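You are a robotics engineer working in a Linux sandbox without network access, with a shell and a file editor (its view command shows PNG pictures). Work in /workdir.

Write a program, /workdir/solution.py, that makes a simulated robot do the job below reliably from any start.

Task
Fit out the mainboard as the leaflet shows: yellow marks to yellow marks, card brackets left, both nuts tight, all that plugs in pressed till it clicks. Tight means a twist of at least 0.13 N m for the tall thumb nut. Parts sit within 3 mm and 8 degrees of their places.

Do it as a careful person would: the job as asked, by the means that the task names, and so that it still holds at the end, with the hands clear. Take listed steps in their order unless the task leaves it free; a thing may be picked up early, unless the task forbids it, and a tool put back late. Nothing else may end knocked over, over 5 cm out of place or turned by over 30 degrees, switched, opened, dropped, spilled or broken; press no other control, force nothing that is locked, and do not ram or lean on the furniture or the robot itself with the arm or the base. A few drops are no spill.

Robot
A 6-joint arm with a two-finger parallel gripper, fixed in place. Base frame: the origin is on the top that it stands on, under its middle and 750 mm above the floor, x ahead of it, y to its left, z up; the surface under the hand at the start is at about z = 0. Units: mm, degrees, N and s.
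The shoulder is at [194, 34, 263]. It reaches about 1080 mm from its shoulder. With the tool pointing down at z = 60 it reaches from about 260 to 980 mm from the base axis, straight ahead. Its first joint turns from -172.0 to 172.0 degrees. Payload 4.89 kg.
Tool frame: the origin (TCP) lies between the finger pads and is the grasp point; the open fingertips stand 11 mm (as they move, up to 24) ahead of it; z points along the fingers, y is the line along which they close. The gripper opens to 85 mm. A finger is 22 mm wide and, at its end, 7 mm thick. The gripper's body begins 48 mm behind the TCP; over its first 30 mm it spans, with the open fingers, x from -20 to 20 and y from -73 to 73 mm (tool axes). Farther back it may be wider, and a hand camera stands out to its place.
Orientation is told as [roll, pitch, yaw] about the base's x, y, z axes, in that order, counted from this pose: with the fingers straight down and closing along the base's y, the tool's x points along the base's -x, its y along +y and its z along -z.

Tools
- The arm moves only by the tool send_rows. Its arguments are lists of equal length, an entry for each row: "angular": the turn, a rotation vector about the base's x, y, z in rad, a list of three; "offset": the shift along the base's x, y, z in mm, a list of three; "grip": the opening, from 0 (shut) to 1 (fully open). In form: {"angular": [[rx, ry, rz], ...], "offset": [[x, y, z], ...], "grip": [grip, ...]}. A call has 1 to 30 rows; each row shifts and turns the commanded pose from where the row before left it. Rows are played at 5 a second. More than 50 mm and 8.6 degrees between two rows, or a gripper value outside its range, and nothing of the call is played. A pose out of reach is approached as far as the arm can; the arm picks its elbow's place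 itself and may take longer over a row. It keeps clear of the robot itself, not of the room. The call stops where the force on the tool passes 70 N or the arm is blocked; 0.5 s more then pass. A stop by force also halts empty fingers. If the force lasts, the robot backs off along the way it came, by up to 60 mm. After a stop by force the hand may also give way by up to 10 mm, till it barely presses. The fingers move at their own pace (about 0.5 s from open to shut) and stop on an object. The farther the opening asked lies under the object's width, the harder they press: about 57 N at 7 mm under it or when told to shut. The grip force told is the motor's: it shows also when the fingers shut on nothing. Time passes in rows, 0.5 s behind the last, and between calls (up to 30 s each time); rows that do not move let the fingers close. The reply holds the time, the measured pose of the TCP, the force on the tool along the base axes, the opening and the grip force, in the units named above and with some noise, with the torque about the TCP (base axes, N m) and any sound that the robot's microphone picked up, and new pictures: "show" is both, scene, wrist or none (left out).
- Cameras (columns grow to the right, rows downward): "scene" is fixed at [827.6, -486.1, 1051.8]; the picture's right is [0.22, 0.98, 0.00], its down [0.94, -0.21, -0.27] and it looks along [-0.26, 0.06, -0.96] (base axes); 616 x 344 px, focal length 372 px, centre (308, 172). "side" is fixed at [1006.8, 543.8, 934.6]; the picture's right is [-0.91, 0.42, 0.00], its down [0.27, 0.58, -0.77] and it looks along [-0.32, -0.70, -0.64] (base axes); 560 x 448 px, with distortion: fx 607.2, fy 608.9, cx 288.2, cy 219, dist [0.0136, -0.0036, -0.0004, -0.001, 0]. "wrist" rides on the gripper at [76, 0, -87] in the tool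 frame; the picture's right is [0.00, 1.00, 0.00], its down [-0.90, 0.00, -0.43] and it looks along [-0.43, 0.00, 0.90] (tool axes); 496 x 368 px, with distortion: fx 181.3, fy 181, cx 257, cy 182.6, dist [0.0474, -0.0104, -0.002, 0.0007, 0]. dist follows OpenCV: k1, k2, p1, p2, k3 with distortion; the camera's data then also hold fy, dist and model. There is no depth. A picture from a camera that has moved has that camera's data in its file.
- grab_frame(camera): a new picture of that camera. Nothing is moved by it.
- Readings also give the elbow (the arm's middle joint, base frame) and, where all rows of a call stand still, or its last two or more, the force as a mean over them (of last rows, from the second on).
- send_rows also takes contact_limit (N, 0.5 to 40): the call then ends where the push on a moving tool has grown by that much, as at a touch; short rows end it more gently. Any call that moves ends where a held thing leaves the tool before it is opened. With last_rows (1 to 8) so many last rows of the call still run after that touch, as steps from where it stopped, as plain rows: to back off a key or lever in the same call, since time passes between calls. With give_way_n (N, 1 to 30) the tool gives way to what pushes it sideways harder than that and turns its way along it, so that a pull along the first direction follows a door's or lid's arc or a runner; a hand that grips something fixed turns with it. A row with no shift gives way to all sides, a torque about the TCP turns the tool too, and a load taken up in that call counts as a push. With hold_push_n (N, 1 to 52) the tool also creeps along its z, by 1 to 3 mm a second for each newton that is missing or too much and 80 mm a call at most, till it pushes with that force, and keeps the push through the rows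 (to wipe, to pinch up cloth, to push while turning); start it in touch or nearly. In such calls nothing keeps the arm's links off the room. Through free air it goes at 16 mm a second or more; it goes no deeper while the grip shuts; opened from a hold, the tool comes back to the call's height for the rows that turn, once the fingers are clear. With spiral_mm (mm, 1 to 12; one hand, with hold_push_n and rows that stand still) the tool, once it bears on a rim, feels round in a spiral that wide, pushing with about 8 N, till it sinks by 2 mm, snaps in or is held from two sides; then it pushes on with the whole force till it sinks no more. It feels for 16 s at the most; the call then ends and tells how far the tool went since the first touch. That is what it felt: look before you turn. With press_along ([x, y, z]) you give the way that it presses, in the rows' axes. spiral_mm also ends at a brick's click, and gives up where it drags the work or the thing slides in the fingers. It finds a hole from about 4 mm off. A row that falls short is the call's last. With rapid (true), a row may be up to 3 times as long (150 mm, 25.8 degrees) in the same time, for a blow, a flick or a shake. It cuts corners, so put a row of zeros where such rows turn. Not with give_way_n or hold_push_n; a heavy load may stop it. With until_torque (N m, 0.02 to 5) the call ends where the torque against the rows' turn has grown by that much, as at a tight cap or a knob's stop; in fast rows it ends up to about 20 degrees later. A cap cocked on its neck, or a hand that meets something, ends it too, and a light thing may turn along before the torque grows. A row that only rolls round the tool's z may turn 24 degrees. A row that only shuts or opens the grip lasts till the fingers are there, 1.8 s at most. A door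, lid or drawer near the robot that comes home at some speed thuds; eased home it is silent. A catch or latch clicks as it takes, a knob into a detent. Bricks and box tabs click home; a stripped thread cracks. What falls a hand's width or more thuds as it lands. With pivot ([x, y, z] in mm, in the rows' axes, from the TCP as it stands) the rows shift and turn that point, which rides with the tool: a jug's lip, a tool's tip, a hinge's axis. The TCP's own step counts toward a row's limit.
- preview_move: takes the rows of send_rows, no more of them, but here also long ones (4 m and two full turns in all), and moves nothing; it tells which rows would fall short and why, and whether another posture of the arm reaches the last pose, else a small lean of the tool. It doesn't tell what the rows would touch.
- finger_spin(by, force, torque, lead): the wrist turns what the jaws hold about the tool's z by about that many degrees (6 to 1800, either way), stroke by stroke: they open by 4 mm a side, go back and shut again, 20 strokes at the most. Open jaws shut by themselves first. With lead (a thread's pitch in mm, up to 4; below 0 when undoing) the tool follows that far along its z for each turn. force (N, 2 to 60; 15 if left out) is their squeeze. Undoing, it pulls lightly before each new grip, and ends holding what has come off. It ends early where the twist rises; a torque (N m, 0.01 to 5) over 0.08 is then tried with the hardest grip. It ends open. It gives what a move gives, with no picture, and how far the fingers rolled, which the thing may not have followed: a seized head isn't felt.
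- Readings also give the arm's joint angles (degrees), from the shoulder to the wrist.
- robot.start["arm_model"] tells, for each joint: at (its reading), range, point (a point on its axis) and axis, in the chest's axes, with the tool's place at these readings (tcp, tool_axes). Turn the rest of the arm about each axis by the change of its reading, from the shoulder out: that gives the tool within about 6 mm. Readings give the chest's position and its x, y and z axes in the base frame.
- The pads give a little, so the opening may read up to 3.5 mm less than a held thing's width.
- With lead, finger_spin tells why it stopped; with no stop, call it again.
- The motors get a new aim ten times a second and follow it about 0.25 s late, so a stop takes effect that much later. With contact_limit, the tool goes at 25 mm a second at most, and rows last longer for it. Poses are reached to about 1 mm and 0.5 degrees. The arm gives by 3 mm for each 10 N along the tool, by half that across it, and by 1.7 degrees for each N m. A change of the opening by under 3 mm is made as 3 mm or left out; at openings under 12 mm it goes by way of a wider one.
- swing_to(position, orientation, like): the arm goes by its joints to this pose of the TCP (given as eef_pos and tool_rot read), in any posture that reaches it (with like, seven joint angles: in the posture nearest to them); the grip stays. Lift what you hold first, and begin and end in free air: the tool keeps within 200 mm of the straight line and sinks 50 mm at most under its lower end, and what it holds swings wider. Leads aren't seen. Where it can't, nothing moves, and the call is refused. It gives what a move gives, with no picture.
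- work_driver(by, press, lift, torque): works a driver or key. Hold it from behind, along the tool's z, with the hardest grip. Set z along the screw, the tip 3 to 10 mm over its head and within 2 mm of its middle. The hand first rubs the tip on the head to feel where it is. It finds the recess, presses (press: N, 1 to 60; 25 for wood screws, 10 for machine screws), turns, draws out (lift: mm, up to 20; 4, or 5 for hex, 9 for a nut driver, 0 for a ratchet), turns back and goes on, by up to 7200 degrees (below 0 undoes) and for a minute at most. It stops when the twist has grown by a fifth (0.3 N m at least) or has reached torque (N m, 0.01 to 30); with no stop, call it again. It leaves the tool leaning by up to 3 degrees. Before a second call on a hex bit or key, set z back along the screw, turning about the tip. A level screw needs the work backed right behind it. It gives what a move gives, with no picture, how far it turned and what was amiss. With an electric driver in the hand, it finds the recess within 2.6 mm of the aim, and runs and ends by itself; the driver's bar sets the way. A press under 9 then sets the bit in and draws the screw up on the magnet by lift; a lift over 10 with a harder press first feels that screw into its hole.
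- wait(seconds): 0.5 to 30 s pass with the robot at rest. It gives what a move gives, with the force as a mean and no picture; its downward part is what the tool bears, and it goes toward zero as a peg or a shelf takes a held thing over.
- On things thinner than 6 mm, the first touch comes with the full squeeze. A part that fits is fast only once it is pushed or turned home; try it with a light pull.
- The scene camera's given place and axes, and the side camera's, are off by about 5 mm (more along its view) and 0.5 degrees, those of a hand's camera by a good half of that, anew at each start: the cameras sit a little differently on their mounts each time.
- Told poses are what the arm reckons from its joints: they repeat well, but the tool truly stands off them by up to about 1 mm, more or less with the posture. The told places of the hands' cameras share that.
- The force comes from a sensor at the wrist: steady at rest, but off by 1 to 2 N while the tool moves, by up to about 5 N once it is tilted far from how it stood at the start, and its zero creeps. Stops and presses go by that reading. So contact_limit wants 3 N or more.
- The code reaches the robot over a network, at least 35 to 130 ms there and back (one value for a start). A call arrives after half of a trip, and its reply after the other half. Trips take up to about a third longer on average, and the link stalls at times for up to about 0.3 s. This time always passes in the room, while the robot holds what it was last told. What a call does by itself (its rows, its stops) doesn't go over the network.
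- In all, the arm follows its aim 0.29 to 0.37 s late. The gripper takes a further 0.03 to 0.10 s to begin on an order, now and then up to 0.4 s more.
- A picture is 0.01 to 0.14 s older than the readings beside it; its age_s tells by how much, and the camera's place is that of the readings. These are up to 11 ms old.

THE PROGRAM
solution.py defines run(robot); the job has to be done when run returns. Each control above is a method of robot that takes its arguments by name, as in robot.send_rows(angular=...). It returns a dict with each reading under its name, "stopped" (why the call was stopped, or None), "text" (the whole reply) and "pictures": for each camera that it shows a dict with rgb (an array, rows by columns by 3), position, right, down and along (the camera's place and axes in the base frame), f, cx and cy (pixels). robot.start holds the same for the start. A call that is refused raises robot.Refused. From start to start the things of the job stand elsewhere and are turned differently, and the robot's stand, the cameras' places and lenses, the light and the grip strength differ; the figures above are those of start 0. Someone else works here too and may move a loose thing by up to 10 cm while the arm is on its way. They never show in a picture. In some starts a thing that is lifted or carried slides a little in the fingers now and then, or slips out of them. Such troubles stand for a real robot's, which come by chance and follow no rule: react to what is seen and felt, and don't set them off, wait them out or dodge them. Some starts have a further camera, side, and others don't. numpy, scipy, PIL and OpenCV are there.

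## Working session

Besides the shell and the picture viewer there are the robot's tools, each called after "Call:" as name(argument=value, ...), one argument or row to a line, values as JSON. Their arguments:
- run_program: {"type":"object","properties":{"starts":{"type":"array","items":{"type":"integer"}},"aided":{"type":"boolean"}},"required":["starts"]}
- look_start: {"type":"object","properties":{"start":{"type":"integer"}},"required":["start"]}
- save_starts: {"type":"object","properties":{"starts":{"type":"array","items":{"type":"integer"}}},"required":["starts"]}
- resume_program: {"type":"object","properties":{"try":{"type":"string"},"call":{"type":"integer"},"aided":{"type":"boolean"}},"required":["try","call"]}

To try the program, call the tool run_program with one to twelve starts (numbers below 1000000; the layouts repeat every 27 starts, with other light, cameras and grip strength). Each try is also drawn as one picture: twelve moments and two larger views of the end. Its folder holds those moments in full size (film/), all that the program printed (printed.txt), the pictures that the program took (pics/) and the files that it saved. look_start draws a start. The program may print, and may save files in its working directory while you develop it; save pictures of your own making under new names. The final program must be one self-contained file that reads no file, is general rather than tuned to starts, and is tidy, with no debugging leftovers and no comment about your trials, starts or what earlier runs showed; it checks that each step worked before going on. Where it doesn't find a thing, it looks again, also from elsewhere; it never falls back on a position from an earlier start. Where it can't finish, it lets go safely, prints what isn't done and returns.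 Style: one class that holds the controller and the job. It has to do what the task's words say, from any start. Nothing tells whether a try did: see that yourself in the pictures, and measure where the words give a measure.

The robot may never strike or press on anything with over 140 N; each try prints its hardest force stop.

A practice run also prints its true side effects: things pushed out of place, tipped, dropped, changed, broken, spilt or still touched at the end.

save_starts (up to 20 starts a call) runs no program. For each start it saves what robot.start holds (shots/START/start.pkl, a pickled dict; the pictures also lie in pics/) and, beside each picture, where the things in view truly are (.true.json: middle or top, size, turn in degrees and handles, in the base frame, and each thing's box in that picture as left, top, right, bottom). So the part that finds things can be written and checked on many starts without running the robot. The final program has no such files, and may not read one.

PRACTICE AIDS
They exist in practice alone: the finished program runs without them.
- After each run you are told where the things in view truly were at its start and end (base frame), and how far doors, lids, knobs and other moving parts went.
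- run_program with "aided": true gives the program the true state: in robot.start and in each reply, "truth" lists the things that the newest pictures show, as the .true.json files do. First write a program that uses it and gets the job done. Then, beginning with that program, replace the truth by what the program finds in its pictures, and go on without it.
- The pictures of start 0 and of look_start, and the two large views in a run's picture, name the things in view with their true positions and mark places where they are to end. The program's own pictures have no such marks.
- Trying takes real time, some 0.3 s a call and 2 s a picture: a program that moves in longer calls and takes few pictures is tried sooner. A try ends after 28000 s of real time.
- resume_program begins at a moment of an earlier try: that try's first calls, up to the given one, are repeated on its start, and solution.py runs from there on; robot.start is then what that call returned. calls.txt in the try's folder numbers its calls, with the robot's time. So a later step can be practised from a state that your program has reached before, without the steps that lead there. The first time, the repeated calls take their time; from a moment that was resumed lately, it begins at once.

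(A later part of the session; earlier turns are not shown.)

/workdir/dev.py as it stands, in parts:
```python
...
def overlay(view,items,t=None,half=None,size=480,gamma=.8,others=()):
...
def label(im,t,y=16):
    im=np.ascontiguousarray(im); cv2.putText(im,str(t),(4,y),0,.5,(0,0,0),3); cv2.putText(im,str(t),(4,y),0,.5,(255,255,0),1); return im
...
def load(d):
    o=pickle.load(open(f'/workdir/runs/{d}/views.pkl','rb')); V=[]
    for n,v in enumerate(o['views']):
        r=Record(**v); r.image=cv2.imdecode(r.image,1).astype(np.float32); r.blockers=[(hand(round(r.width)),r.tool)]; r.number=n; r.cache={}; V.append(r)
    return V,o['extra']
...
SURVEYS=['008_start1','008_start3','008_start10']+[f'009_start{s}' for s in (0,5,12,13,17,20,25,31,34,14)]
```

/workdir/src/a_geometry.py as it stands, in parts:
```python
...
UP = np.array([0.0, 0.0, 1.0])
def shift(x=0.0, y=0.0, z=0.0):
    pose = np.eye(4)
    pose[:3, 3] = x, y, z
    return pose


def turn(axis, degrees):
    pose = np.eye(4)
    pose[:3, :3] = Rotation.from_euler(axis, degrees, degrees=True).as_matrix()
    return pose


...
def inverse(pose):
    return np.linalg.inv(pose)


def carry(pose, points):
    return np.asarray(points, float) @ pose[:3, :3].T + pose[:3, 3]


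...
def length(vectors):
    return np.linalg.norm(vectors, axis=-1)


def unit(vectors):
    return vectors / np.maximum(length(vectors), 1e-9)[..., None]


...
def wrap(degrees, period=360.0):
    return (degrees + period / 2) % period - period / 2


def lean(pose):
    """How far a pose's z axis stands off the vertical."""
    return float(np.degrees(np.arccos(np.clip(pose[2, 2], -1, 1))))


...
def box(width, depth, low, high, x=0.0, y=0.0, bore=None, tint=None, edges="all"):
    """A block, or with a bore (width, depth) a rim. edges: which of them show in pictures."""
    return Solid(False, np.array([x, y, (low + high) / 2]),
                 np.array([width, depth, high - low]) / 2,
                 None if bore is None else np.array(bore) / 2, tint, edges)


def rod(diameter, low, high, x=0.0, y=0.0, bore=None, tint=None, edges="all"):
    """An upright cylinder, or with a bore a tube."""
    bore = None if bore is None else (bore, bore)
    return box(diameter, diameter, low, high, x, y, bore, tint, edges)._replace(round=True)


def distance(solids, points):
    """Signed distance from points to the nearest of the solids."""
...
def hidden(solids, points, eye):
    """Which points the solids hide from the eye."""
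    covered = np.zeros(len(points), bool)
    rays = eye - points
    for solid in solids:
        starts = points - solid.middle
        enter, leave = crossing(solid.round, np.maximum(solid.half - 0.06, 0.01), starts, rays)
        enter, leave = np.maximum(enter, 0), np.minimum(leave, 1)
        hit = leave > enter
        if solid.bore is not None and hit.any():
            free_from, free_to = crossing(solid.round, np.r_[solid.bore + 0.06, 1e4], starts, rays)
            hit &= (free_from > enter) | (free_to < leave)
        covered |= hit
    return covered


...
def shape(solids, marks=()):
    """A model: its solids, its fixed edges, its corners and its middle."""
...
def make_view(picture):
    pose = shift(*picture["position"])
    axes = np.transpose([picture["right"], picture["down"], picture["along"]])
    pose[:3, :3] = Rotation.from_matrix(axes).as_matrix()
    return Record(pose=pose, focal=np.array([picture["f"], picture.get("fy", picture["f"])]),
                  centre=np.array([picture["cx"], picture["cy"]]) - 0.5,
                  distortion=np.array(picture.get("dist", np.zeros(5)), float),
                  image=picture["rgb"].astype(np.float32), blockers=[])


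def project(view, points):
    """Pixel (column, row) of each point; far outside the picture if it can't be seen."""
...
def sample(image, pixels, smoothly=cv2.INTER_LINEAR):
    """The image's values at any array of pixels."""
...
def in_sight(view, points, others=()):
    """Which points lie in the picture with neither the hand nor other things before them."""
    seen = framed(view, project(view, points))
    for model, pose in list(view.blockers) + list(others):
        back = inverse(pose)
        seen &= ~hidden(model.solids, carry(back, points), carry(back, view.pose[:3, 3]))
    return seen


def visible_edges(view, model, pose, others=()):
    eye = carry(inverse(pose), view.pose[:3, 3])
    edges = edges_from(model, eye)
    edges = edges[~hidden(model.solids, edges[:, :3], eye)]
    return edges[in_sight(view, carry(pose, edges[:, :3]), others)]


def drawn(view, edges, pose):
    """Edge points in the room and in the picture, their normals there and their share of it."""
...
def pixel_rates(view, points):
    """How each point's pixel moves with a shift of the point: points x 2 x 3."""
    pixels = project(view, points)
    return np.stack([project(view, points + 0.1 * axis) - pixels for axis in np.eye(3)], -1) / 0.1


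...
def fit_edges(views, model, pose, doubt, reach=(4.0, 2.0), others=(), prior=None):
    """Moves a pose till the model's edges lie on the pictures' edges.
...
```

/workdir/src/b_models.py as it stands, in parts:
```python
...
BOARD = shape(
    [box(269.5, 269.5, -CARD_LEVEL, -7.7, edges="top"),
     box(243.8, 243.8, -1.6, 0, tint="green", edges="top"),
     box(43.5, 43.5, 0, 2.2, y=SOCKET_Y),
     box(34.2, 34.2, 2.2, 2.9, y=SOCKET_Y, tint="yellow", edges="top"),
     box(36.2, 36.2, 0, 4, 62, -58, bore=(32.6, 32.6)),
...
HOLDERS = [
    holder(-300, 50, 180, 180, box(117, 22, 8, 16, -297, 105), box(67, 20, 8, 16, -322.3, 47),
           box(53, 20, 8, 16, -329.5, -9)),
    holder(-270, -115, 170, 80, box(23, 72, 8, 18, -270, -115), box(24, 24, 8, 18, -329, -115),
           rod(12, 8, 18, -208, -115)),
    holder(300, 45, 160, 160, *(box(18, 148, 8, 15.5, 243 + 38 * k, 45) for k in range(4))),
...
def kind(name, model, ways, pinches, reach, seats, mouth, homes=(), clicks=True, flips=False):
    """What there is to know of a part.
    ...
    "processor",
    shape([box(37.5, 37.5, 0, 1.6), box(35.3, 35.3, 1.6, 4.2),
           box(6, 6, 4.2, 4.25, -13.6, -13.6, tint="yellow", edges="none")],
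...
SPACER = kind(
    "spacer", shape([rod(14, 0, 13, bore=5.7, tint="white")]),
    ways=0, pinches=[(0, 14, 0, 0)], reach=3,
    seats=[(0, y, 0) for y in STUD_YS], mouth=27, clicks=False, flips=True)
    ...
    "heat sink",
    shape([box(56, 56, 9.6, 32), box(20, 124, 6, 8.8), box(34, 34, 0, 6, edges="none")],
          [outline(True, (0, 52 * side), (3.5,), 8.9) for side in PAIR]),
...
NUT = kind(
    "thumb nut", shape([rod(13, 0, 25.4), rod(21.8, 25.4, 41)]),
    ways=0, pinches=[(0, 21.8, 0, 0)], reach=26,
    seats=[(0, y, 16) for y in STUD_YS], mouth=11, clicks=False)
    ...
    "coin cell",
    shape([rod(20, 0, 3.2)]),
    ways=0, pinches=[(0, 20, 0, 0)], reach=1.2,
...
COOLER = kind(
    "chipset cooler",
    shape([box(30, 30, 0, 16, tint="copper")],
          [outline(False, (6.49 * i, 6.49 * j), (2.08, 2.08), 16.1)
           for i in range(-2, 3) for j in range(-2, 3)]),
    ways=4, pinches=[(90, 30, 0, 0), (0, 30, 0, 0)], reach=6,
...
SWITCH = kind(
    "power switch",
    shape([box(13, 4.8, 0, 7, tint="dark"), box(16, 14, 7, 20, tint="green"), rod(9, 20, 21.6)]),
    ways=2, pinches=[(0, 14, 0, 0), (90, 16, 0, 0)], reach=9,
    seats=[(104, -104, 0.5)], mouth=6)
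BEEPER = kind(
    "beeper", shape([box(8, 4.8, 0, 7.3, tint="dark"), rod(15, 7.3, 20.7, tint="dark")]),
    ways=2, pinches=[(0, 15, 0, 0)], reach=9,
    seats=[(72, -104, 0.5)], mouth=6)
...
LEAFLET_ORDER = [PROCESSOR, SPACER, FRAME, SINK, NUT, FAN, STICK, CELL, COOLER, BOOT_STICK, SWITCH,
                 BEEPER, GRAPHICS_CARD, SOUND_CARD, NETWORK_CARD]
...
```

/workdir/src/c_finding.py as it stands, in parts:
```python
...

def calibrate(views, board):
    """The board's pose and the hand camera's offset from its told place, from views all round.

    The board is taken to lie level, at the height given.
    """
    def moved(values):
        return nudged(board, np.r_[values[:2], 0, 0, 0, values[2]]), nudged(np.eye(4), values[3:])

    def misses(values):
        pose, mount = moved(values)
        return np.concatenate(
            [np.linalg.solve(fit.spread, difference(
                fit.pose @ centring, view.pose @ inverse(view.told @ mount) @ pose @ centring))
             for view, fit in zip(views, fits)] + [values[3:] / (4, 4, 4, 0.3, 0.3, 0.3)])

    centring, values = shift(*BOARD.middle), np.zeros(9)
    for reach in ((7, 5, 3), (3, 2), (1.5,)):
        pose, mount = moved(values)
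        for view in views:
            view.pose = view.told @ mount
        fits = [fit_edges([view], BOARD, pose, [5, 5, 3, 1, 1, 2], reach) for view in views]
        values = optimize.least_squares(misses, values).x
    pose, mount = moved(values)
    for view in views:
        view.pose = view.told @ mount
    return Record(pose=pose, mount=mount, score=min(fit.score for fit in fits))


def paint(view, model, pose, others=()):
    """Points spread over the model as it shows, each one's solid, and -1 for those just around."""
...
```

```bash
cd /workdir && python - <<'E'
s=open('src/c_finding.py').read()
s=s.replace('''

def calibrate(views, board):''','''
# Each tint's hue and how far it may stray (degrees), and its ranges of saturation and brightness.
TINTS = {
    "mat": (203, 14, (0.15, 0.48), (0.33, 2)),
    "wood": (34, 10, (0.20, 0.56), (0.40, 2)),
    "pink": (352, 24, (0.08, 0.42), (0.36, 2)),
    "blue": (220, 16, (0.42, 2), (0.20, 2)),
    "yellow": (50, 13, (0.20, 2), (0.50, 2)),
    "green": (138, 30, (0.16, 2), (0.15, 2)),
    "red": (3, 12, (0.42, 2), (0.25, 2)),
    "orange": (26, 14, (0.44, 2), (0.35, 2)),
    "copper": (24, 16, (0.52, 2), (0.10, 2)),
    "teal": (178, 16, (0.22, 2), (0.15, 2)),
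    "white": (0, 360, (-1, 0.14), (0.52, 2)),
    "dark": (0, 360, (-1, 0.45), (-1, 0.46)),
}
DIRECTIONS = 8


def within(values, low, high, softness):
    return np.clip(np.minimum(values - low, high - values) / softness + 0.5, 0, 1)


def tint_map(view, tint):
    """How well each pixel has a tint. What is none of the backgrounds counts as metal."""
    if tint not in view.cache:
        if tint == "metal":
            found = 1 - np.max([tint_map(view, name) for name in ("mat", "wood", "pink")], 0)
        else:
            smooth = cv2.GaussianBlur(view.image, (0, 0), 0.6) / 255
            hue, saturation, brightness = cv2.split(cv2.cvtColor(smooth, cv2.COLOR_RGB2HSV))
            middle, stray, saturations, brightnesses = TINTS[tint]
            found = (within(wrap(hue - middle), -stray, stray, 8)
                     * within(saturation, *saturations, 0.07)
                     * within(brightness, *brightnesses, 0.14))
        view.cache[tint] = found.astype(np.float32)
    return view.cache[tint]


def edge_maps(view):
    """For each direction, how much more than is usual nearby an edge faces that way at a pixel."""
    if "edges" not in view.cache:
        smooth = cv2.GaussianBlur(view.image, (0, 0), 0.7)
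        dx, dy = (cv2.Sobel(smooth, cv2.CV_32F, k, 1 - k) / 8 for k in (1, 0))
        xx, xy, yy = (dx * dx).sum(-1), (dx * dy).sum(-1), (dy * dy).sum(-1)
        power = xx + yy + 1e-6
        crest = power / (power + 30) * power / ndimage.maximum_filter(power, 3)
        maps = []
        for angle in np.arange(DIRECTIONS) * np.pi / DIRECTIONS:
            cos, sin = float(np.cos(angle)), float(np.sin(angle))
            facing = crest * ((xx * cos * cos + 2 * xy * cos * sin + yy * sin * sin) / power) ** 3
            maps.append(cv2.GaussianBlur(facing, (0, 0), 0.6) - 0.6 * cv2.blur(facing, (13, 13)))
        view.cache["edges"] = np.vstack(maps)
    return view.cache["edges"]


def calibrate(views, board):''')
s=s.replace("for reach in ((7, 5, 3), (3, 2), (1.5,)):","for reach in ((10, 7, 5, 3), (5, 3), (3, 2), (1.5,)):")
s+='''

def lattice(across, step, heights=(0,)):
    """Level shifts of up to a distance, at some heights."""
    steps = np.arange(-int(across / step), int(across / step) + 1) * step
    grid = np.stack(np.meshgrid(steps, steps, heights), -1).reshape(-1, 3)
    return grid[length(grid[:, :2]) <= across + 1e-6]


def likeness(views, model, pose, shifts=np.zeros((1, 3)), others=()):
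    """How well the pictures' edges and colours bear out the model, for each shift of its pose."""
    def shifted(view, points):
        moves = pixel_rates(view, points).reshape(-1, 3) @ shifts.T
        pixels = project(view, points)[:, None] + moves.reshape(-1, 2, len(shifts)).swapaxes(1, 2)
        return np.clip(pixels, 0, np.subtract(view.image.shape[1::-1], 1))

    edge_sum, edge_share = np.zeros(len(shifts)), 10.0
    tints = {solid.tint for solid in model.solids} - {None}
    inside, around = {tint: [] for tint in tints}, {tint: [] for tint in tints}
    for view in views:
        edges = visible_edges(view, model, pose, others)
        if len(edges) < 4:
            continue
        points, _, normals, shares = drawn(view, edges[::len(edges) // 400 + 1], pose)
        layers = np.round(np.arctan2(normals[:, 1], normals[:, 0]) / np.pi * DIRECTIONS) % DIRECTIONS
        pixels = shifted(view, points)
        pixels[..., 1] += layers[:, None] * len(view.image)
        edge_sum += shares @ sample(edge_maps(view), pixels)
        edge_share += shares.sum()
        points, owners = paint(view, model, pose, others)
        pixels = shifted(view, points)
        for tint in tints:
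            numbers = [n for n, solid in enumerate(model.solids) if solid.tint == tint]
            inside[tint].append(sample(tint_map(view, tint), pixels[np.isin(owners, numbers)]))
            around[tint].append(sample(tint_map(view, tint), pixels[owners == -1]))
    colour_sum, colour_share = np.zeros(len(shifts)), 2.0
    for tint in tints:
        if inside[tint]:
            on, off = np.vstack(inside[tint]), np.vstack(around[tint])
            share = np.sqrt(len(on))
            colour_sum += share * (on.sum(0) / max(len(on), 1) - 0.7 * off.sum(0) / max(len(off), 1))
            colour_share += share
    return edge_sum / edge_share + 0.5 * colour_sum / colour_share


def search(views, model, poses, shifts, doubt, others=(), keep=4):
    """The best fit among the poses, each tried with all the shifts and the best few refined."""
    found = []
    for pose in poses:
        scores = likeness(views, model, pose, shifts, others)
        found.append((scores.max(), shift(*shifts[scores.argmax()]) @ pose))
    fits = []
    for _, pose in sorted(found, key=lambda entry: -entry[0])[:keep]:
        fit = fit_edges(views, model, pose, doubt, (3, 2, 1.5), others)
        fit.likeness = float(likeness(views, model, fit.pose, others=others)[0])
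        fit.merit = (fit.score + fit.likeness) / 2
        fits.append(fit)
    return max(fits, key=lambda fit: fit.merit)


def resting_poses(kind, middle):
    """Turns in which a part may have come to rest, each with its middle at a point."""
    period = 360 / kind.ways if kind.ways else 1
    step = np.clip(320 / kind.model.radius, 5, 22.5)
    turns = [turn("z", yaw) @ turn("y", pitch) for pitch in (0, 180)[:2 - kind.flips]
             for yaw in np.arange(0, period, step)]
    if kind.model.half[2] > 0.4 * kind.model.half[:2].min():
        turns += [turn("z", yaw) @ turn("y", pitch) @ turn("z", roll)
                  for yaw in np.arange(0, 180 if kind.flips else 360, step)
                  for pitch in (90, 68, 112) for roll in np.arange(0, period, 90)]
    return [shift(*middle) @ rotation @ shift(*-kind.model.middle) for rotation in turns]


def odd_spots(views, mat, others):
    """Places on the table where the views show something other than mat, wood or known things."""
    pitch = 3.0
    grid = np.stack(np.meshgrid(np.arange(-540, 600, pitch), np.arange(-243, 230, pitch), [8.0]), -1)
    points = carry(mat, grid[:, :, 0])
    votes, weights = np.zeros(points.shape[:2]), np.full(points.shape[:2], 0.02)
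    for view in views:
        steepness = -unit(points - view.pose[:3, 3])[..., 2]
        seen = steepness > 0.76
        seen[seen] = in_sight(view, points[seen], others)
        weight = ndimage.binary_erosion(seen) * steepness ** 8
        votes += weight * sample(tint_map(view, "metal"), project(view, points))
        weights += weight
    strength = ndimage.gaussian_filter(votes / weights, 4 / pitch)
    peaks = (strength == ndimage.maximum_filter(strength, 5)) & (strength > 0.33)
    return points[peaks][np.argsort(-strength[peaks])]
'''
open('src/c_finding.py','w').write(s)
s=open('src/a_geometry.py').read()
s=s.replace("blockers=[])","blockers=[], cache={})")
s=s.replace('''    for model, pose in list(view.blockers) + list(others):
        back = inverse(pose)
        seen &= ~hidden(model.solids, carry(back, points), carry(back, view.pose[:3, 3]))
    return seen
''','''    eye = view.pose[:3, 3]
    rays = points - eye
    for model, pose in list(view.blockers) + list(others):
        middle = carry(pose, model.middle) - eye
        nearest = rays * np.clip(rays @ middle / (rays * rays).sum(1), 0, 1)[:, None]
        close = seen & (length(nearest - middle) < model.radius)
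        if close.any():
            back = inverse(pose)
            seen[close] = ~hidden(model.solids, carry(back, points[close]), carry(back, eye))
    return seen
''')
s=s.replace('''    covered = np.zeros(len(points), bool)
    rays = eye - points
    for solid in solids:
        starts = points - solid.middle
''','''    covered = np.zeros(len(points), bool)
    rays = eye - points
    low, high = np.minimum(points.min(0, initial=np.inf), eye), np.maximum(points.max(0, initial=-np.inf), eye)
    for solid in solids:
        if (solid.middle + solid.half < low).any() or (solid.middle - solid.half > high).any():
            continue
        starts = points - solid.middle
''').replace("    low, high = np.minimum(points.min(0, initial=np.inf), eye), np.maximum(points.max(0, initial=-np.inf), eye)\n","    ends = np.vstack([points, eye])\n    low, high = ends.min(0), ends.max(0)\n")
open('src/a_geometry.py','w').write(s)
s=open('src/b_models.py').read()
s=s.replace('rod(13, 0, 25.4), rod(21.8, 25.4, 41)','rod(13, 0, 25.4, tint="metal"), rod(21.8, 25.4, 41, tint="metal")')
s=s.replace('[box(56, 56, 9.6, 32), box(20, 124, 6, 8.8), box(34, 34, 0, 6, edges="none")]','[box(56, 56, 9.6, 32, tint="metal"), box(20, 124, 6, 8.8, tint="metal"),\n           box(34, 34, 0, 6, edges="none")]')
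s=s.replace('shape([rod(20, 0, 3.2)])','shape([rod(20, 0, 3.2, tint="metal")])').replace('box(35.3, 35.3, 1.6, 4.2),','box(35.3, 35.3, 1.6, 4.2, tint="metal"),')
open('src/b_models.py','w').write(s)
E
python t4.py | grep start14; cat > t5.py <<'E'
from dev import *
CAL=pickle.load(open('cal.pkl','rb')); ims=[]
for d in SURVEYS[int(sys.argv[1]):int(sys.argv[2])]:
    V,x=load(d); mount,B,M=CAL[d]
    for v in V: v.pose=v.told@mount
    V=V[5:]
    items=[(h,M) for h in HOLDERS]+[(BOARD,B)]
    def views_of(p,n=3): 
        vs=[v for v in V if in_sight(v,p[None],[])[0]]; return sorted(vs,key=lambda v:length(v.pose[:3,3]-p))[:n]
    t=time.time(); out=''
    for k in LEAFLET_ORDER:
        for h in k.homes:
            P=M@h; f=search(views_of(P[:3,3]),k.model,[P],lattice(6,1.5),[2,2,1,2,2,2],items); out+=f' {k.name[:3]} {f.score:.2f}/{f.likeness:.2f}'
            items.append((k.model,f.pose))
    spots=odd_spots(V,M,items[5:]); print(d,len(spots),round(time.time()-t,1),out)
    got=[]
    for p in spots:
        if any(distance(m.solids,carry(inverse(P),p[None]))[0]<6 for m,P in got): continue
        vs=views_of(p); R=[]; t=time.time()
        for k in (SPACER,NUT,COOLER,SWITCH,BEEPER):
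            R.append((search(vs,k.model,resting_poses(k,p+UP*(k is NUT)*4),lattice(4+k.model.radius*.45,2,(-6,0,6)),[2,2,2,12,12,12],items+got),k))
        R.sort(key=lambda r:-r[0].merit); f,k=R[0]
        print('  ',carry(inverse(M),p)[:2].round(),' '.join(f'{k.name[:3]} {f.score:.2f}/{f.likeness:.2f}' for f,k in R[:2]),f'z {carry(f.pose,k.model.middle)[2]:.1f} lean {lean(f.pose):.0f} t {time.time()-t:.1f}')
        if f.merit>.4: got.append((k.model,f.pose))
        ims.append(label(overlay(vs[0],[(k.model,f.pose)],t=p,half=32,size=200),f'{d[9:]} {k.name[:6]} {f.merit:.2f}'))
grid(ims,9,'v/a.png')
E
python t5.py 0 3
```

```text
009_start14 0.72 [ 0.78 -2.79 -7.55  0.27 -0.06  0.38] [ 0.62 -0.6   0.02] 1.6 [143. 184. 208.] 193.0 236.0
Still running in the background as job /tmp/bash_jobs.1000/06029e1adf02 (pid 2676).
```

```bash
cd /workdir; cat /tmp/bash_jobs.1000/06029e1adf02/stdout | tail -30; cat /tmp/bash_jobs.1000/06029e1adf02/rc; kill -- -2676 2>/dev/null; ps aux | grep python | head; ls
```

```text
   [ 36. 219.] chi 0.76/0.48 spa 0.36/0.45 z 7.4 lean 77 t 5.8
   [162. 219.] spa 0.57/0.41 bee 0.47/0.38 z 18.7 lean 105 t 4.0
   [ -66. -234.] spa 0.68/0.35 thu 0.62/0.30 z 12.7 lean 72 t 6.5
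   [ -45. -213.] spa 0.69/0.41 thu 0.57/0.46 z 7.3 lean 73 t 6.9
   [204. 219.] thu 0.36/0.37 chi 0.42/0.19 z 11.8 lean 99 t 4.0
   [ 102. -210.] spa 0.78/0.65 bee 0.70/0.43 z 13.0 lean 0 t 6.7
   [ 288. -120.] bee 0.75/0.68 spa 0.69/0.28 z 14.6 lean 58 t 6.5
   [-129. -210.] thu 0.88/0.75 spa 0.78/0.73 z 11.7 lean 92 t 5.7
   [ 189. -198.] spa 0.81/0.62 thu 0.62/0.50 z 20.7 lean 1 t 6.6
   [-315. -237.] thu 0.39/0.39 spa 0.47/0.31 z 10.8 lean 85 t 6.7
   [-342. -237.] chi 0.59/0.34 thu 0.43/0.44 z 16.4 lean 111 t 5.9
   [ 231. -195.] chi 0.63/0.34 spa 0.55/0.32 z 7.5 lean 77 t 6.4
   [-279. -237.] chi 0.58/0.28 thu 0.41/0.38 z 8.3 lean 134 t 8.0
   [ 384. -171.] chi 0.83/0.36 pow 0.70/0.17 z 14.8 lean 1 t 7.5
   [ 276. -240.] chi 0.63/0.39 spa 0.53/0.31 z 7.9 lean 110 t 8.5
   [ 450. -240.] chi 0.68/0.31 thu 0.42/0.36 z 7.6 lean 70 t 7.1
   [ 423. -240.] chi 0.61/0.35 spa 0.44/0.26 z 21.9 lean 70 t 7.1
   [ 204. -240.] chi 0.69/0.32 spa 0.51/0.35 z 7.4 lean 69 t 8.9
   [ 120. -240.] chi 0.73/0.39 spa 0.54/0.35 z 6.8 lean 69 t 7.7
   [ 243. -240.] chi 0.67/0.43 spa 0.57/0.40 z 7.4 lean 110 t 8.0
   [ 228. -240.] chi 0.71/0.32 spa 0.57/0.37 z 6.7 lean 69 t 8.6
   [  -9. -240.] chi 0.72/0.37 spa 0.48/0.27 z 13.4 lean 69 t 8.3
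   [ 360. -240.] chi 0.61/0.32 spa 0.47/0.31 z 5.7 lean 70 t 8.0
   [ 153. -240.] chi 0.68/0.35 spa 0.53/0.33 z 21.0 lean 70 t 8.6
   [  36. -240.] chi 0.72/0.40 spa 0.50/0.27 z 21.0 lean 70 t 9.4
   [  66. -240.] chi 0.81/0.51 spa 0.56/0.35 z 19.7 lean 69 t 8.5
   [-126. -240.] chi 0.67/0.37 spa 0.54/0.31 z 20.5 lean 69 t 8.8
   [-189. -240.] spa 0.43/0.33 thu 0.39/0.36 z 7.4 lean 56 t 8.2
   [-204. -240.] spa 0.49/0.34 thu 0.39/0.35 z 7.6 lean 54 t 8.3
   [594. 201.] chi 0.72/0.36 spa 0.57/0.39 z 8.1 lean 116 t 2.7
0
agent     2713  0.0  0.0   4320  2676 ?        S    19:12   0:00 grep python
__pycache__
ba.py
ba1.py
build.sh
cal.pkl
cal6.pkl
d6.py
dev.py
fake.py
hook.py
m1.py
m2.py
m3.py
m4.py
m5.py
m6.py
m7.py
m8.py
pfit.py
pics
rect.py
runs
sheet.py
shots
solution.py
src
start0
t1.py
t2.py
t3.py
t4.py
t5.py
tmp
up.py
v
x1.py
xlib.py
```

```bash
cd /workdir; wc src/*.py; cat src/a_geometry.py
```

```text
  377  2118 16458 src/a_geometry.py
  219  1496 10706 src/b_models.py
  205  1261 10114 src/c_finding.py
  154   793  7183 src/e_motion.py
  955  5668 44461 total
"""Fits out a mainboard as its leaflet shows.

Every part is a small model made of boxes and rods. The hand camera is calibrated on the board,
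parts are found by fitting their edges to its pictures, and each one is looked at again in the
fingers before it is lowered into its seat by feel. Units are mm, degrees and N.
"""
from collections import namedtuple
from functools import lru_cache
from itertools import count as counting
from types import SimpleNamespace as Record

import cv2
import numpy as np
from scipy import ndimage, optimize
from scipy.spatial import cKDTree
from scipy.spatial.transform import Rotation

# ---------------------------------------------------------------- poses (4 x 4 matrices)

UP = np.array([0.0, 0.0, 1.0])


def shift(x=0.0, y=0.0, z=0.0):
    pose = np.eye(4)
    pose[:3, 3] = x, y, z
    return pose


def turn(axis, degrees):
    pose = np.eye(4)
    pose[:3, :3] = Rotation.from_euler(axis, degrees, degrees=True).as_matrix()
    return pose


def place(x, y, z, yaw=0.0):
    return shift(x, y, z) @ turn("z", yaw)


def inverse(pose):
    return np.linalg.inv(pose)


def carry(pose, points):
    return np.asarray(points, float) @ pose[:3, :3].T + pose[:3, 3]


def nudged(pose, step, about=None):
    """The pose shifted by step[:3] and turned by step[3:] (degrees) about a point."""
    about = pose[:3, 3] if about is None else about
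    rotation = Rotation.from_rotvec(step[3:6], degrees=True).as_matrix()
    moved = np.eye(4)
    moved[:3, :3] = rotation @ pose[:3, :3]
    moved[:3, 3] = rotation @ (pose[:3, 3] - about) + about + step[:3]
    return moved


def difference(start, end):
    """The step that nudges one pose into another."""
    rotation = Rotation.from_matrix(end[:3, :3] @ start[:3, :3].T)
    return np.r_[end[:3, 3] - start[:3, 3], rotation.as_rotvec(degrees=True)]


def length(vectors):
    return np.linalg.norm(vectors, axis=-1)


def unit(vectors):
    return vectors / np.maximum(length(vectors), 1e-9)[..., None]


def heading(vector):
    return float(np.degrees(np.arctan2(vector[1], vector[0])))


def wrap(degrees, period=360.0):
    return (degrees + period / 2) % period - period / 2


def lean(pose):
    """How far a pose's z axis stands off the vertical."""
    return float(np.degrees(np.arccos(np.clip(pose[2, 2], -1, 1))))


# ---------------------------------------------------------------- shapes

Solid = namedtuple("Solid", "round middle half bore tint edges")


def box(width, depth, low, high, x=0.0, y=0.0, bore=None, tint=None, edges="all"):
    """A block, or with a bore (width, depth) a rim. edges: which of them show in pictures."""
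    return Solid(False, np.array([x, y, (low + high) / 2]),
                 np.array([width, depth, high - low]) / 2,
                 None if bore is None else np.array(bore) / 2, tint, edges)


def rod(diameter, low, high, x=0.0, y=0.0, bore=None, tint=None, edges="all"):
    """An upright cylinder, or with a bore a tube."""
    bore = None if bore is None else (bore, bore)
    return box(diameter, diameter, low, high, x, y, bore, tint, edges)._replace(round=True)


def distance(solids, points):
    """Signed distance from points to the nearest of the solids."""
    nearest = np.full(points.shape[:-1], np.inf)
    for solid in solids:
        local = np.abs(points - solid.middle)
        if solid.round:
            radius = np.hypot(local[..., 0], local[..., 1])
            out = np.stack([radius - solid.half[0], local[..., 2] - solid.half[2]], -1)
        else:
            out = local - solid.half
        gap = length(np.maximum(out, 0)) + np.minimum(out.max(-1), 0)
        if solid.bore is not None:
            inside = solid.bore[0] - radius if solid.round else (solid.bore - local[..., :2]).min(-1)
            gap = np.maximum(gap, inside)
        nearest = np.minimum(nearest, gap)
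    return nearest


def crossing(is_round, half, starts, rays):
    """Where rays enter and leave a box or an upright cylinder that lies about the origin."""
    rays = np.where(np.abs(rays) < 1e-9, 1e-9, rays)
    first, second = (-half - starts) / rays, (half - starts) / rays
    enter, leave = np.minimum(first, second).max(-1), np.maximum(first, second).min(-1)
    if is_round:
        a = (rays[:, :2] ** 2).sum(-1)
        b = (rays[:, :2] * starts[:, :2]).sum(-1)
        c = (starts[:, :2] ** 2).sum(-1) - half[0] ** 2
        root = np.sqrt(np.maximum(b * b - a * c, 0))
        enter, leave = np.maximum(enter, (-b - root) / a), np.minimum(leave, (-b + root) / a)
    return enter, leave


def hidden(solids, points, eye):
    """Which points the solids hide from the eye."""
    covered = np.zeros(len(points), bool)
    rays = eye - points
    ends = np.vstack([points, eye])
    low, high = ends.min(0), ends.max(0)
    for solid in solids:
        if (solid.middle + solid.half < low).any() or (solid.middle - solid.half > high).any():
            continue
        starts = points - solid.middle
        enter, leave = crossing(solid.round, np.maximum(solid.half - 0.06, 0.01), starts, rays)
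        enter, leave = np.maximum(enter, 0), np.minimum(leave, 1)
        hit = leave > enter
        if solid.bore is not None and hit.any():
            free_from, free_to = crossing(solid.round, np.r_[solid.bore + 0.06, 1e4], starts, rays)
            hit &= (free_from > enter) | (free_to < leave)
        covered |= hit
    return covered


def skin(solid, spacing):
    """Points all over a solid's faces."""
    axes = [np.linspace(-1, 1, max(int(2 * half / spacing + 1.5), 2)) for half in solid.half]
    grid = np.stack(np.meshgrid(*axes), -1).reshape(-1, 3)
    grid = grid[np.abs(grid).max(1) > 0.999]
    if solid.round:
        grid[:, :2] = unit(grid[:, :2]) * np.abs(grid[:, :2]).max(1, keepdims=True)
    points = grid * solid.half + solid.middle
    return points[distance([solid], points) < 0.05]


def stroke(start, end):
    """Points along a straight edge, as rows of point, direction and the length each stands for."""
    start, end = np.asarray(start, float), np.asarray(end, float)
    size = length(end - start)
    if size < 2.4:
        return np.zeros((0, 7))
    count = int(np.clip(size / 1.3, 2, 22))
    margin = min(0.8 / size, 0.2)
    along = margin + (1 - 2 * margin) * (np.arange(count) + 0.5) / count
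    rest = np.r_[(end - start) / size, min(size / count, 2.5)]
    return np.c_[start + np.outer(along, end - start), np.tile(rest, (count, 1))]


def outline(is_round, middle, half, z):
    if is_round:
        count = int(np.clip(half[0] * 4.8, 12, 48))
        angle = np.arange(count) * 2 * np.pi / count
        cos, sin, zero = np.cos(angle), np.sin(angle), np.zeros(count)
        share = min(2 * np.pi * half[0] / count, 2.5)
        return np.c_[middle[0] + half[0] * cos, middle[1] + half[0] * sin, zero + z,
                     -sin, cos, zero, zero + share]
    return polygon([(middle[0] + i * half[0], middle[1] + j * half[1])
                    for i, j in ((1, 1), (-1, 1), (-1, -1), (1, -1))], z)


def polygon(corners, z):
    return np.vstack([stroke((*a, z), (*b, z)) for a, b in zip(corners, corners[1:] + corners[:1])])


def shape(solids, marks=()):
    """A model: its solids, its fixed edges, its corners and its middle."""
    edges, corners = list(marks), []
    for solid in solids:
        low, high = solid.middle[2] - solid.half[2], solid.middle[2] + solid.half[2]
        if solid.round:
            foot = outline(True, solid.middle, solid.half, 0)[:, :2]
        else:
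            foot = solid.middle[:2] + solid.half[:2] * np.array([(1, 1), (-1, 1), (-1, -1), (1, -1)])
        corners += [(*point, z) for point in foot for z in (low, high)]
        for z in {"all": (high, low), "top": (high,), "none": ()}[solid.edges]:
            edges += [outline(solid.round, solid.middle, half, z)
                      for half in (solid.half, solid.bore) if half is not None]
        if solid.edges == "all" and not solid.round:
            edges += [stroke((*point, low), (*point, high)) for point in foot]
    corners = np.array(corners)
    middle = (corners.min(0) + corners.max(0)) / 2
    radius = length(corners - middle).max()
    return Record(solids=solids, edges=np.vstack(edges + [np.zeros((0, 7))]), corners=corners,
                  middle=middle, half=corners.max(0) - middle, radius=radius,
                  skin=np.vstack([skin(solid, 2 + radius / 10) for solid in solids]))


def edges_from(model, eye):
    """The model's edges, with the flanks of its rods as they show from the eye."""
    edges = [model.edges]
    for solid in model.solids:
        toward = (eye - solid.middle)[:2]
        if solid.round and solid.edges == "all" and length(toward) > solid.half[0] + 1:
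            spread = np.arccos(solid.half[0] / length(toward))
            for angle in np.arctan2(toward[1], toward[0]) + np.array([spread, -spread]):
                foot = solid.middle + solid.half[0] * np.array([np.cos(angle), np.sin(angle), 0])
                edges.append(stroke(foot - solid.half * UP, foot + solid.half * UP))
    return np.vstack(edges)


# ---------------------------------------------------------------- pictures


def make_view(picture):
    pose = shift(*picture["position"])
    axes = np.transpose([picture["right"], picture["down"], picture["along"]])
    pose[:3, :3] = Rotation.from_matrix(axes).as_matrix()
    return Record(pose=pose, focal=np.array([picture["f"], picture.get("fy", picture["f"])]),
                  centre=np.array([picture["cx"], picture["cy"]]) - 0.5,
                  distortion=np.array(picture.get("dist", np.zeros(5)), float),
                  image=picture["rgb"].astype(np.float32), blockers=[], cache={})


def project(view, points):
    """Pixel (column, row) of each point; far outside the picture if it can't be seen."""
    local = (np.asarray(points, float) - view.pose[:3, 3]) @ view.pose[:3, :3]
    depth = np.maximum(local[..., 2], 1e-3)
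    x, y = np.clip(local[..., 0] / depth, -2, 2), np.clip(local[..., 1] / depth, -2, 2)
    k1, k2, p1, p2, k3 = view.distortion
    r2 = x * x + y * y
    gain = 1 + r2 * (k1 + r2 * (k2 + r2 * k3))
    flat = np.stack([x * gain + 2 * p1 * x * y + p2 * (r2 + 2 * x * x),
                     y * gain + p1 * (r2 + 2 * y * y) + 2 * p2 * x * y], -1)
    return np.where((r2 < 4)[..., None], flat * view.focal + view.centre, -1e4)


def sight(view, pixels):
    """The direction in which each pixel looks."""
    matrix = np.diag([*view.focal, 1.0])
    matrix[:2, 2] = view.centre
    flat = cv2.undistortPoints(np.asarray(pixels, float).reshape(-1, 1, 2), matrix, view.distortion)
    return unit(np.c_[flat[:, 0], np.ones(len(flat))] @ view.pose[:3, :3].T)


def on_level(view, pixels, z):
    rays = sight(view, pixels)
    return view.pose[:3, 3] + rays * (z - view.pose[2, 3]) / rays[:, 2:]


def sample(image, pixels, smoothly=cv2.INTER_LINEAR):
    """The image's values at any array of pixels."""
    flat = pixels.reshape(-1, 2).astype(np.float32)
    padded = np.zeros((max(1, -(-len(flat) // 1024)) * 1024, 2), np.float32)
    padded[:len(flat)] = flat
    values = cv2.remap(image, padded.reshape(-1, 1024, 2), None, smoothly,
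                       borderMode=cv2.BORDER_REPLICATE)
    values = values.reshape((-1,) + image.shape[2:])[:len(flat)]
    return values.reshape(pixels.shape[:-1] + image.shape[2:])


def framed(view, pixels, margin=3):
    rows, columns = view.image.shape[:2]
    return ((pixels > margin) & (pixels < (columns - 1 - margin, rows - 1 - margin))).all(-1)


def in_sight(view, points, others=()):
    """Which points lie in the picture with neither the hand nor other things before them."""
    seen = framed(view, project(view, points))
    eye = view.pose[:3, 3]
    rays = points - eye
    for model, pose in list(view.blockers) + list(others):
        middle = carry(pose, model.middle) - eye
        nearest = rays * np.clip(rays @ middle / (rays * rays).sum(1), 0, 1)[:, None]
        close = seen & (length(nearest - middle) < model.radius)
        if close.any():
            back = inverse(pose)
            seen[close] = ~hidden(model.solids, carry(back, points[close]), carry(back, eye))
    return seen


def visible_edges(view, model, pose, others=()):
    eye = carry(inverse(pose), view.pose[:3, 3])
    edges = edges_from(model, eye)
    edges = edges[~hidden(model.solids, edges[:, :3], eye)]
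    return edges[in_sight(view, carry(pose, edges[:, :3]), others)]


def drawn(view, edges, pose):
    """Edge points in the room and in the picture, their normals there and their share of it."""
    points = carry(pose, edges[:, :3])
    pixels = project(view, points)
    along = (project(view, points + 0.1 * edges[:, 3:6] @ pose[:3, :3].T) - pixels) / 0.1
    normals = unit(along)[:, ::-1] * (1, -1)
    return points, pixels, normals, np.minimum(length(along) * edges[:, 6], 3.0)


def pixel_rates(view, points):
    """How each point's pixel moves with a shift of the point: points x 2 x 3."""
    pixels = project(view, points)
    return np.stack([project(view, points + 0.1 * axis) - pixels for axis in np.eye(3)], -1) / 0.1


def steps_across(view, pixels, normals, reach):
    """The colour steps met on a short line across each edge point: their offsets and strengths."""
    offsets = np.arange(-reach - 1.5, reach + 1.6, 0.5)
    line = pixels[:, None] + offsets[:, None] * normals[:, None]
    along = (normals[:, ::-1] * (1, -1))[:, None]
    colours = sum(sample(view.image, line + k * along, cv2.INTER_CUBIC) for k in (-0.8, 0, 0.8)) / 3
    slope = length(colours[:, 2:] - colours[:, :-2])
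    before, here, after = slope[:, :-2], slope[:, 1:-1], slope[:, 2:]
    peak = (here >= before) & (here > after)
    fine = 0.25 * (after - before) / np.maximum(2 * here - before - after, 1e-6)
    strongest = ndimage.maximum_filter1d(here, 11, axis=1)
    strength = here ** 2 / (here ** 2 + 7.0 ** 2 + (0.3 * strongest) ** 2)
    return offsets[2:-2] + np.where(peak, fine, 0), np.where(peak, strength, 0)


def fit_edges(views, model, pose, doubt, reach=(4.0, 2.0), others=(), prior=None):
    """Moves a pose till the model's edges lie on the pictures' edges.

    doubt: how far the pose may be off the prior, as three shifts and three turns along the
    room's axes, or as a matrix whose columns are such steps. The score tells which part of
    the edges was found.
    """
    doubt = np.asarray(doubt, float)
    doubt = np.diag(doubt) if doubt.ndim == 1 else doubt
    centring = shift(*model.middle)
    pose = pose @ centring
    prior = pose if prior is None else prior @ centring
    for span in reach:
        rates, offsets, strengths, shares = [], [], [], []
        for view in views:
            placed = pose @ inverse(centring)
            points, pixels, normals, share = drawn(
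                view, visible_edges(view, model, placed, others), placed)
            push = np.einsum("ni,nij->nj", normals, pixel_rates(view, points))
            rates.append(np.c_[push, np.radians(np.cross(points - pose[:3, 3], push))])
            offset, strength = steps_across(view, pixels, normals, span + 1)
            offsets.append(offset), strengths.append(strength), shares.append(share)
        rates, offsets, strengths, shares = map(np.concatenate, (rates, offsets, strengths, shares))
        if len(shares) < 8:
            return Record(pose=pose @ inverse(centring), score=0.0, seen=0.0, spread=doubt)
        back = difference(pose, prior)
        step = back - doubt @ np.linalg.lstsq(doubt, back, rcond=1e-6)[0]
        basis = rates @ doubt
        for width in np.geomspace(span * 0.6, max(span * 0.2, 0.45), 7):
            moved = (rates @ step)[:, None]
            votes = strengths * np.exp(-0.5 * ((offsets - moved) / width) ** 2)
            total = votes.sum(1)
            aims = (votes * offsets).sum(1) / np.maximum(total, 1e-9)
            weights = shares * total / (total + 0.25) / (12 * width ** 2)
            normal = basis.T @ (basis * weights[:, None]) + np.eye(doubt.shape[1])
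            step = back + doubt @ np.linalg.solve(normal, basis.T @ (weights * (aims - rates @ back)))
        pose = nudged(pose, step)
    misses = offsets - (rates @ step)[:, None]
    found = (strengths * np.exp(-0.5 * (misses / 0.7) ** 2)).max(1)
    return Record(pose=pose @ inverse(centring), score=float(found @ shares / shares.sum()),
                  seen=float(shares.sum()), spread=doubt @ np.linalg.cholesky(inverse(normal)))
```

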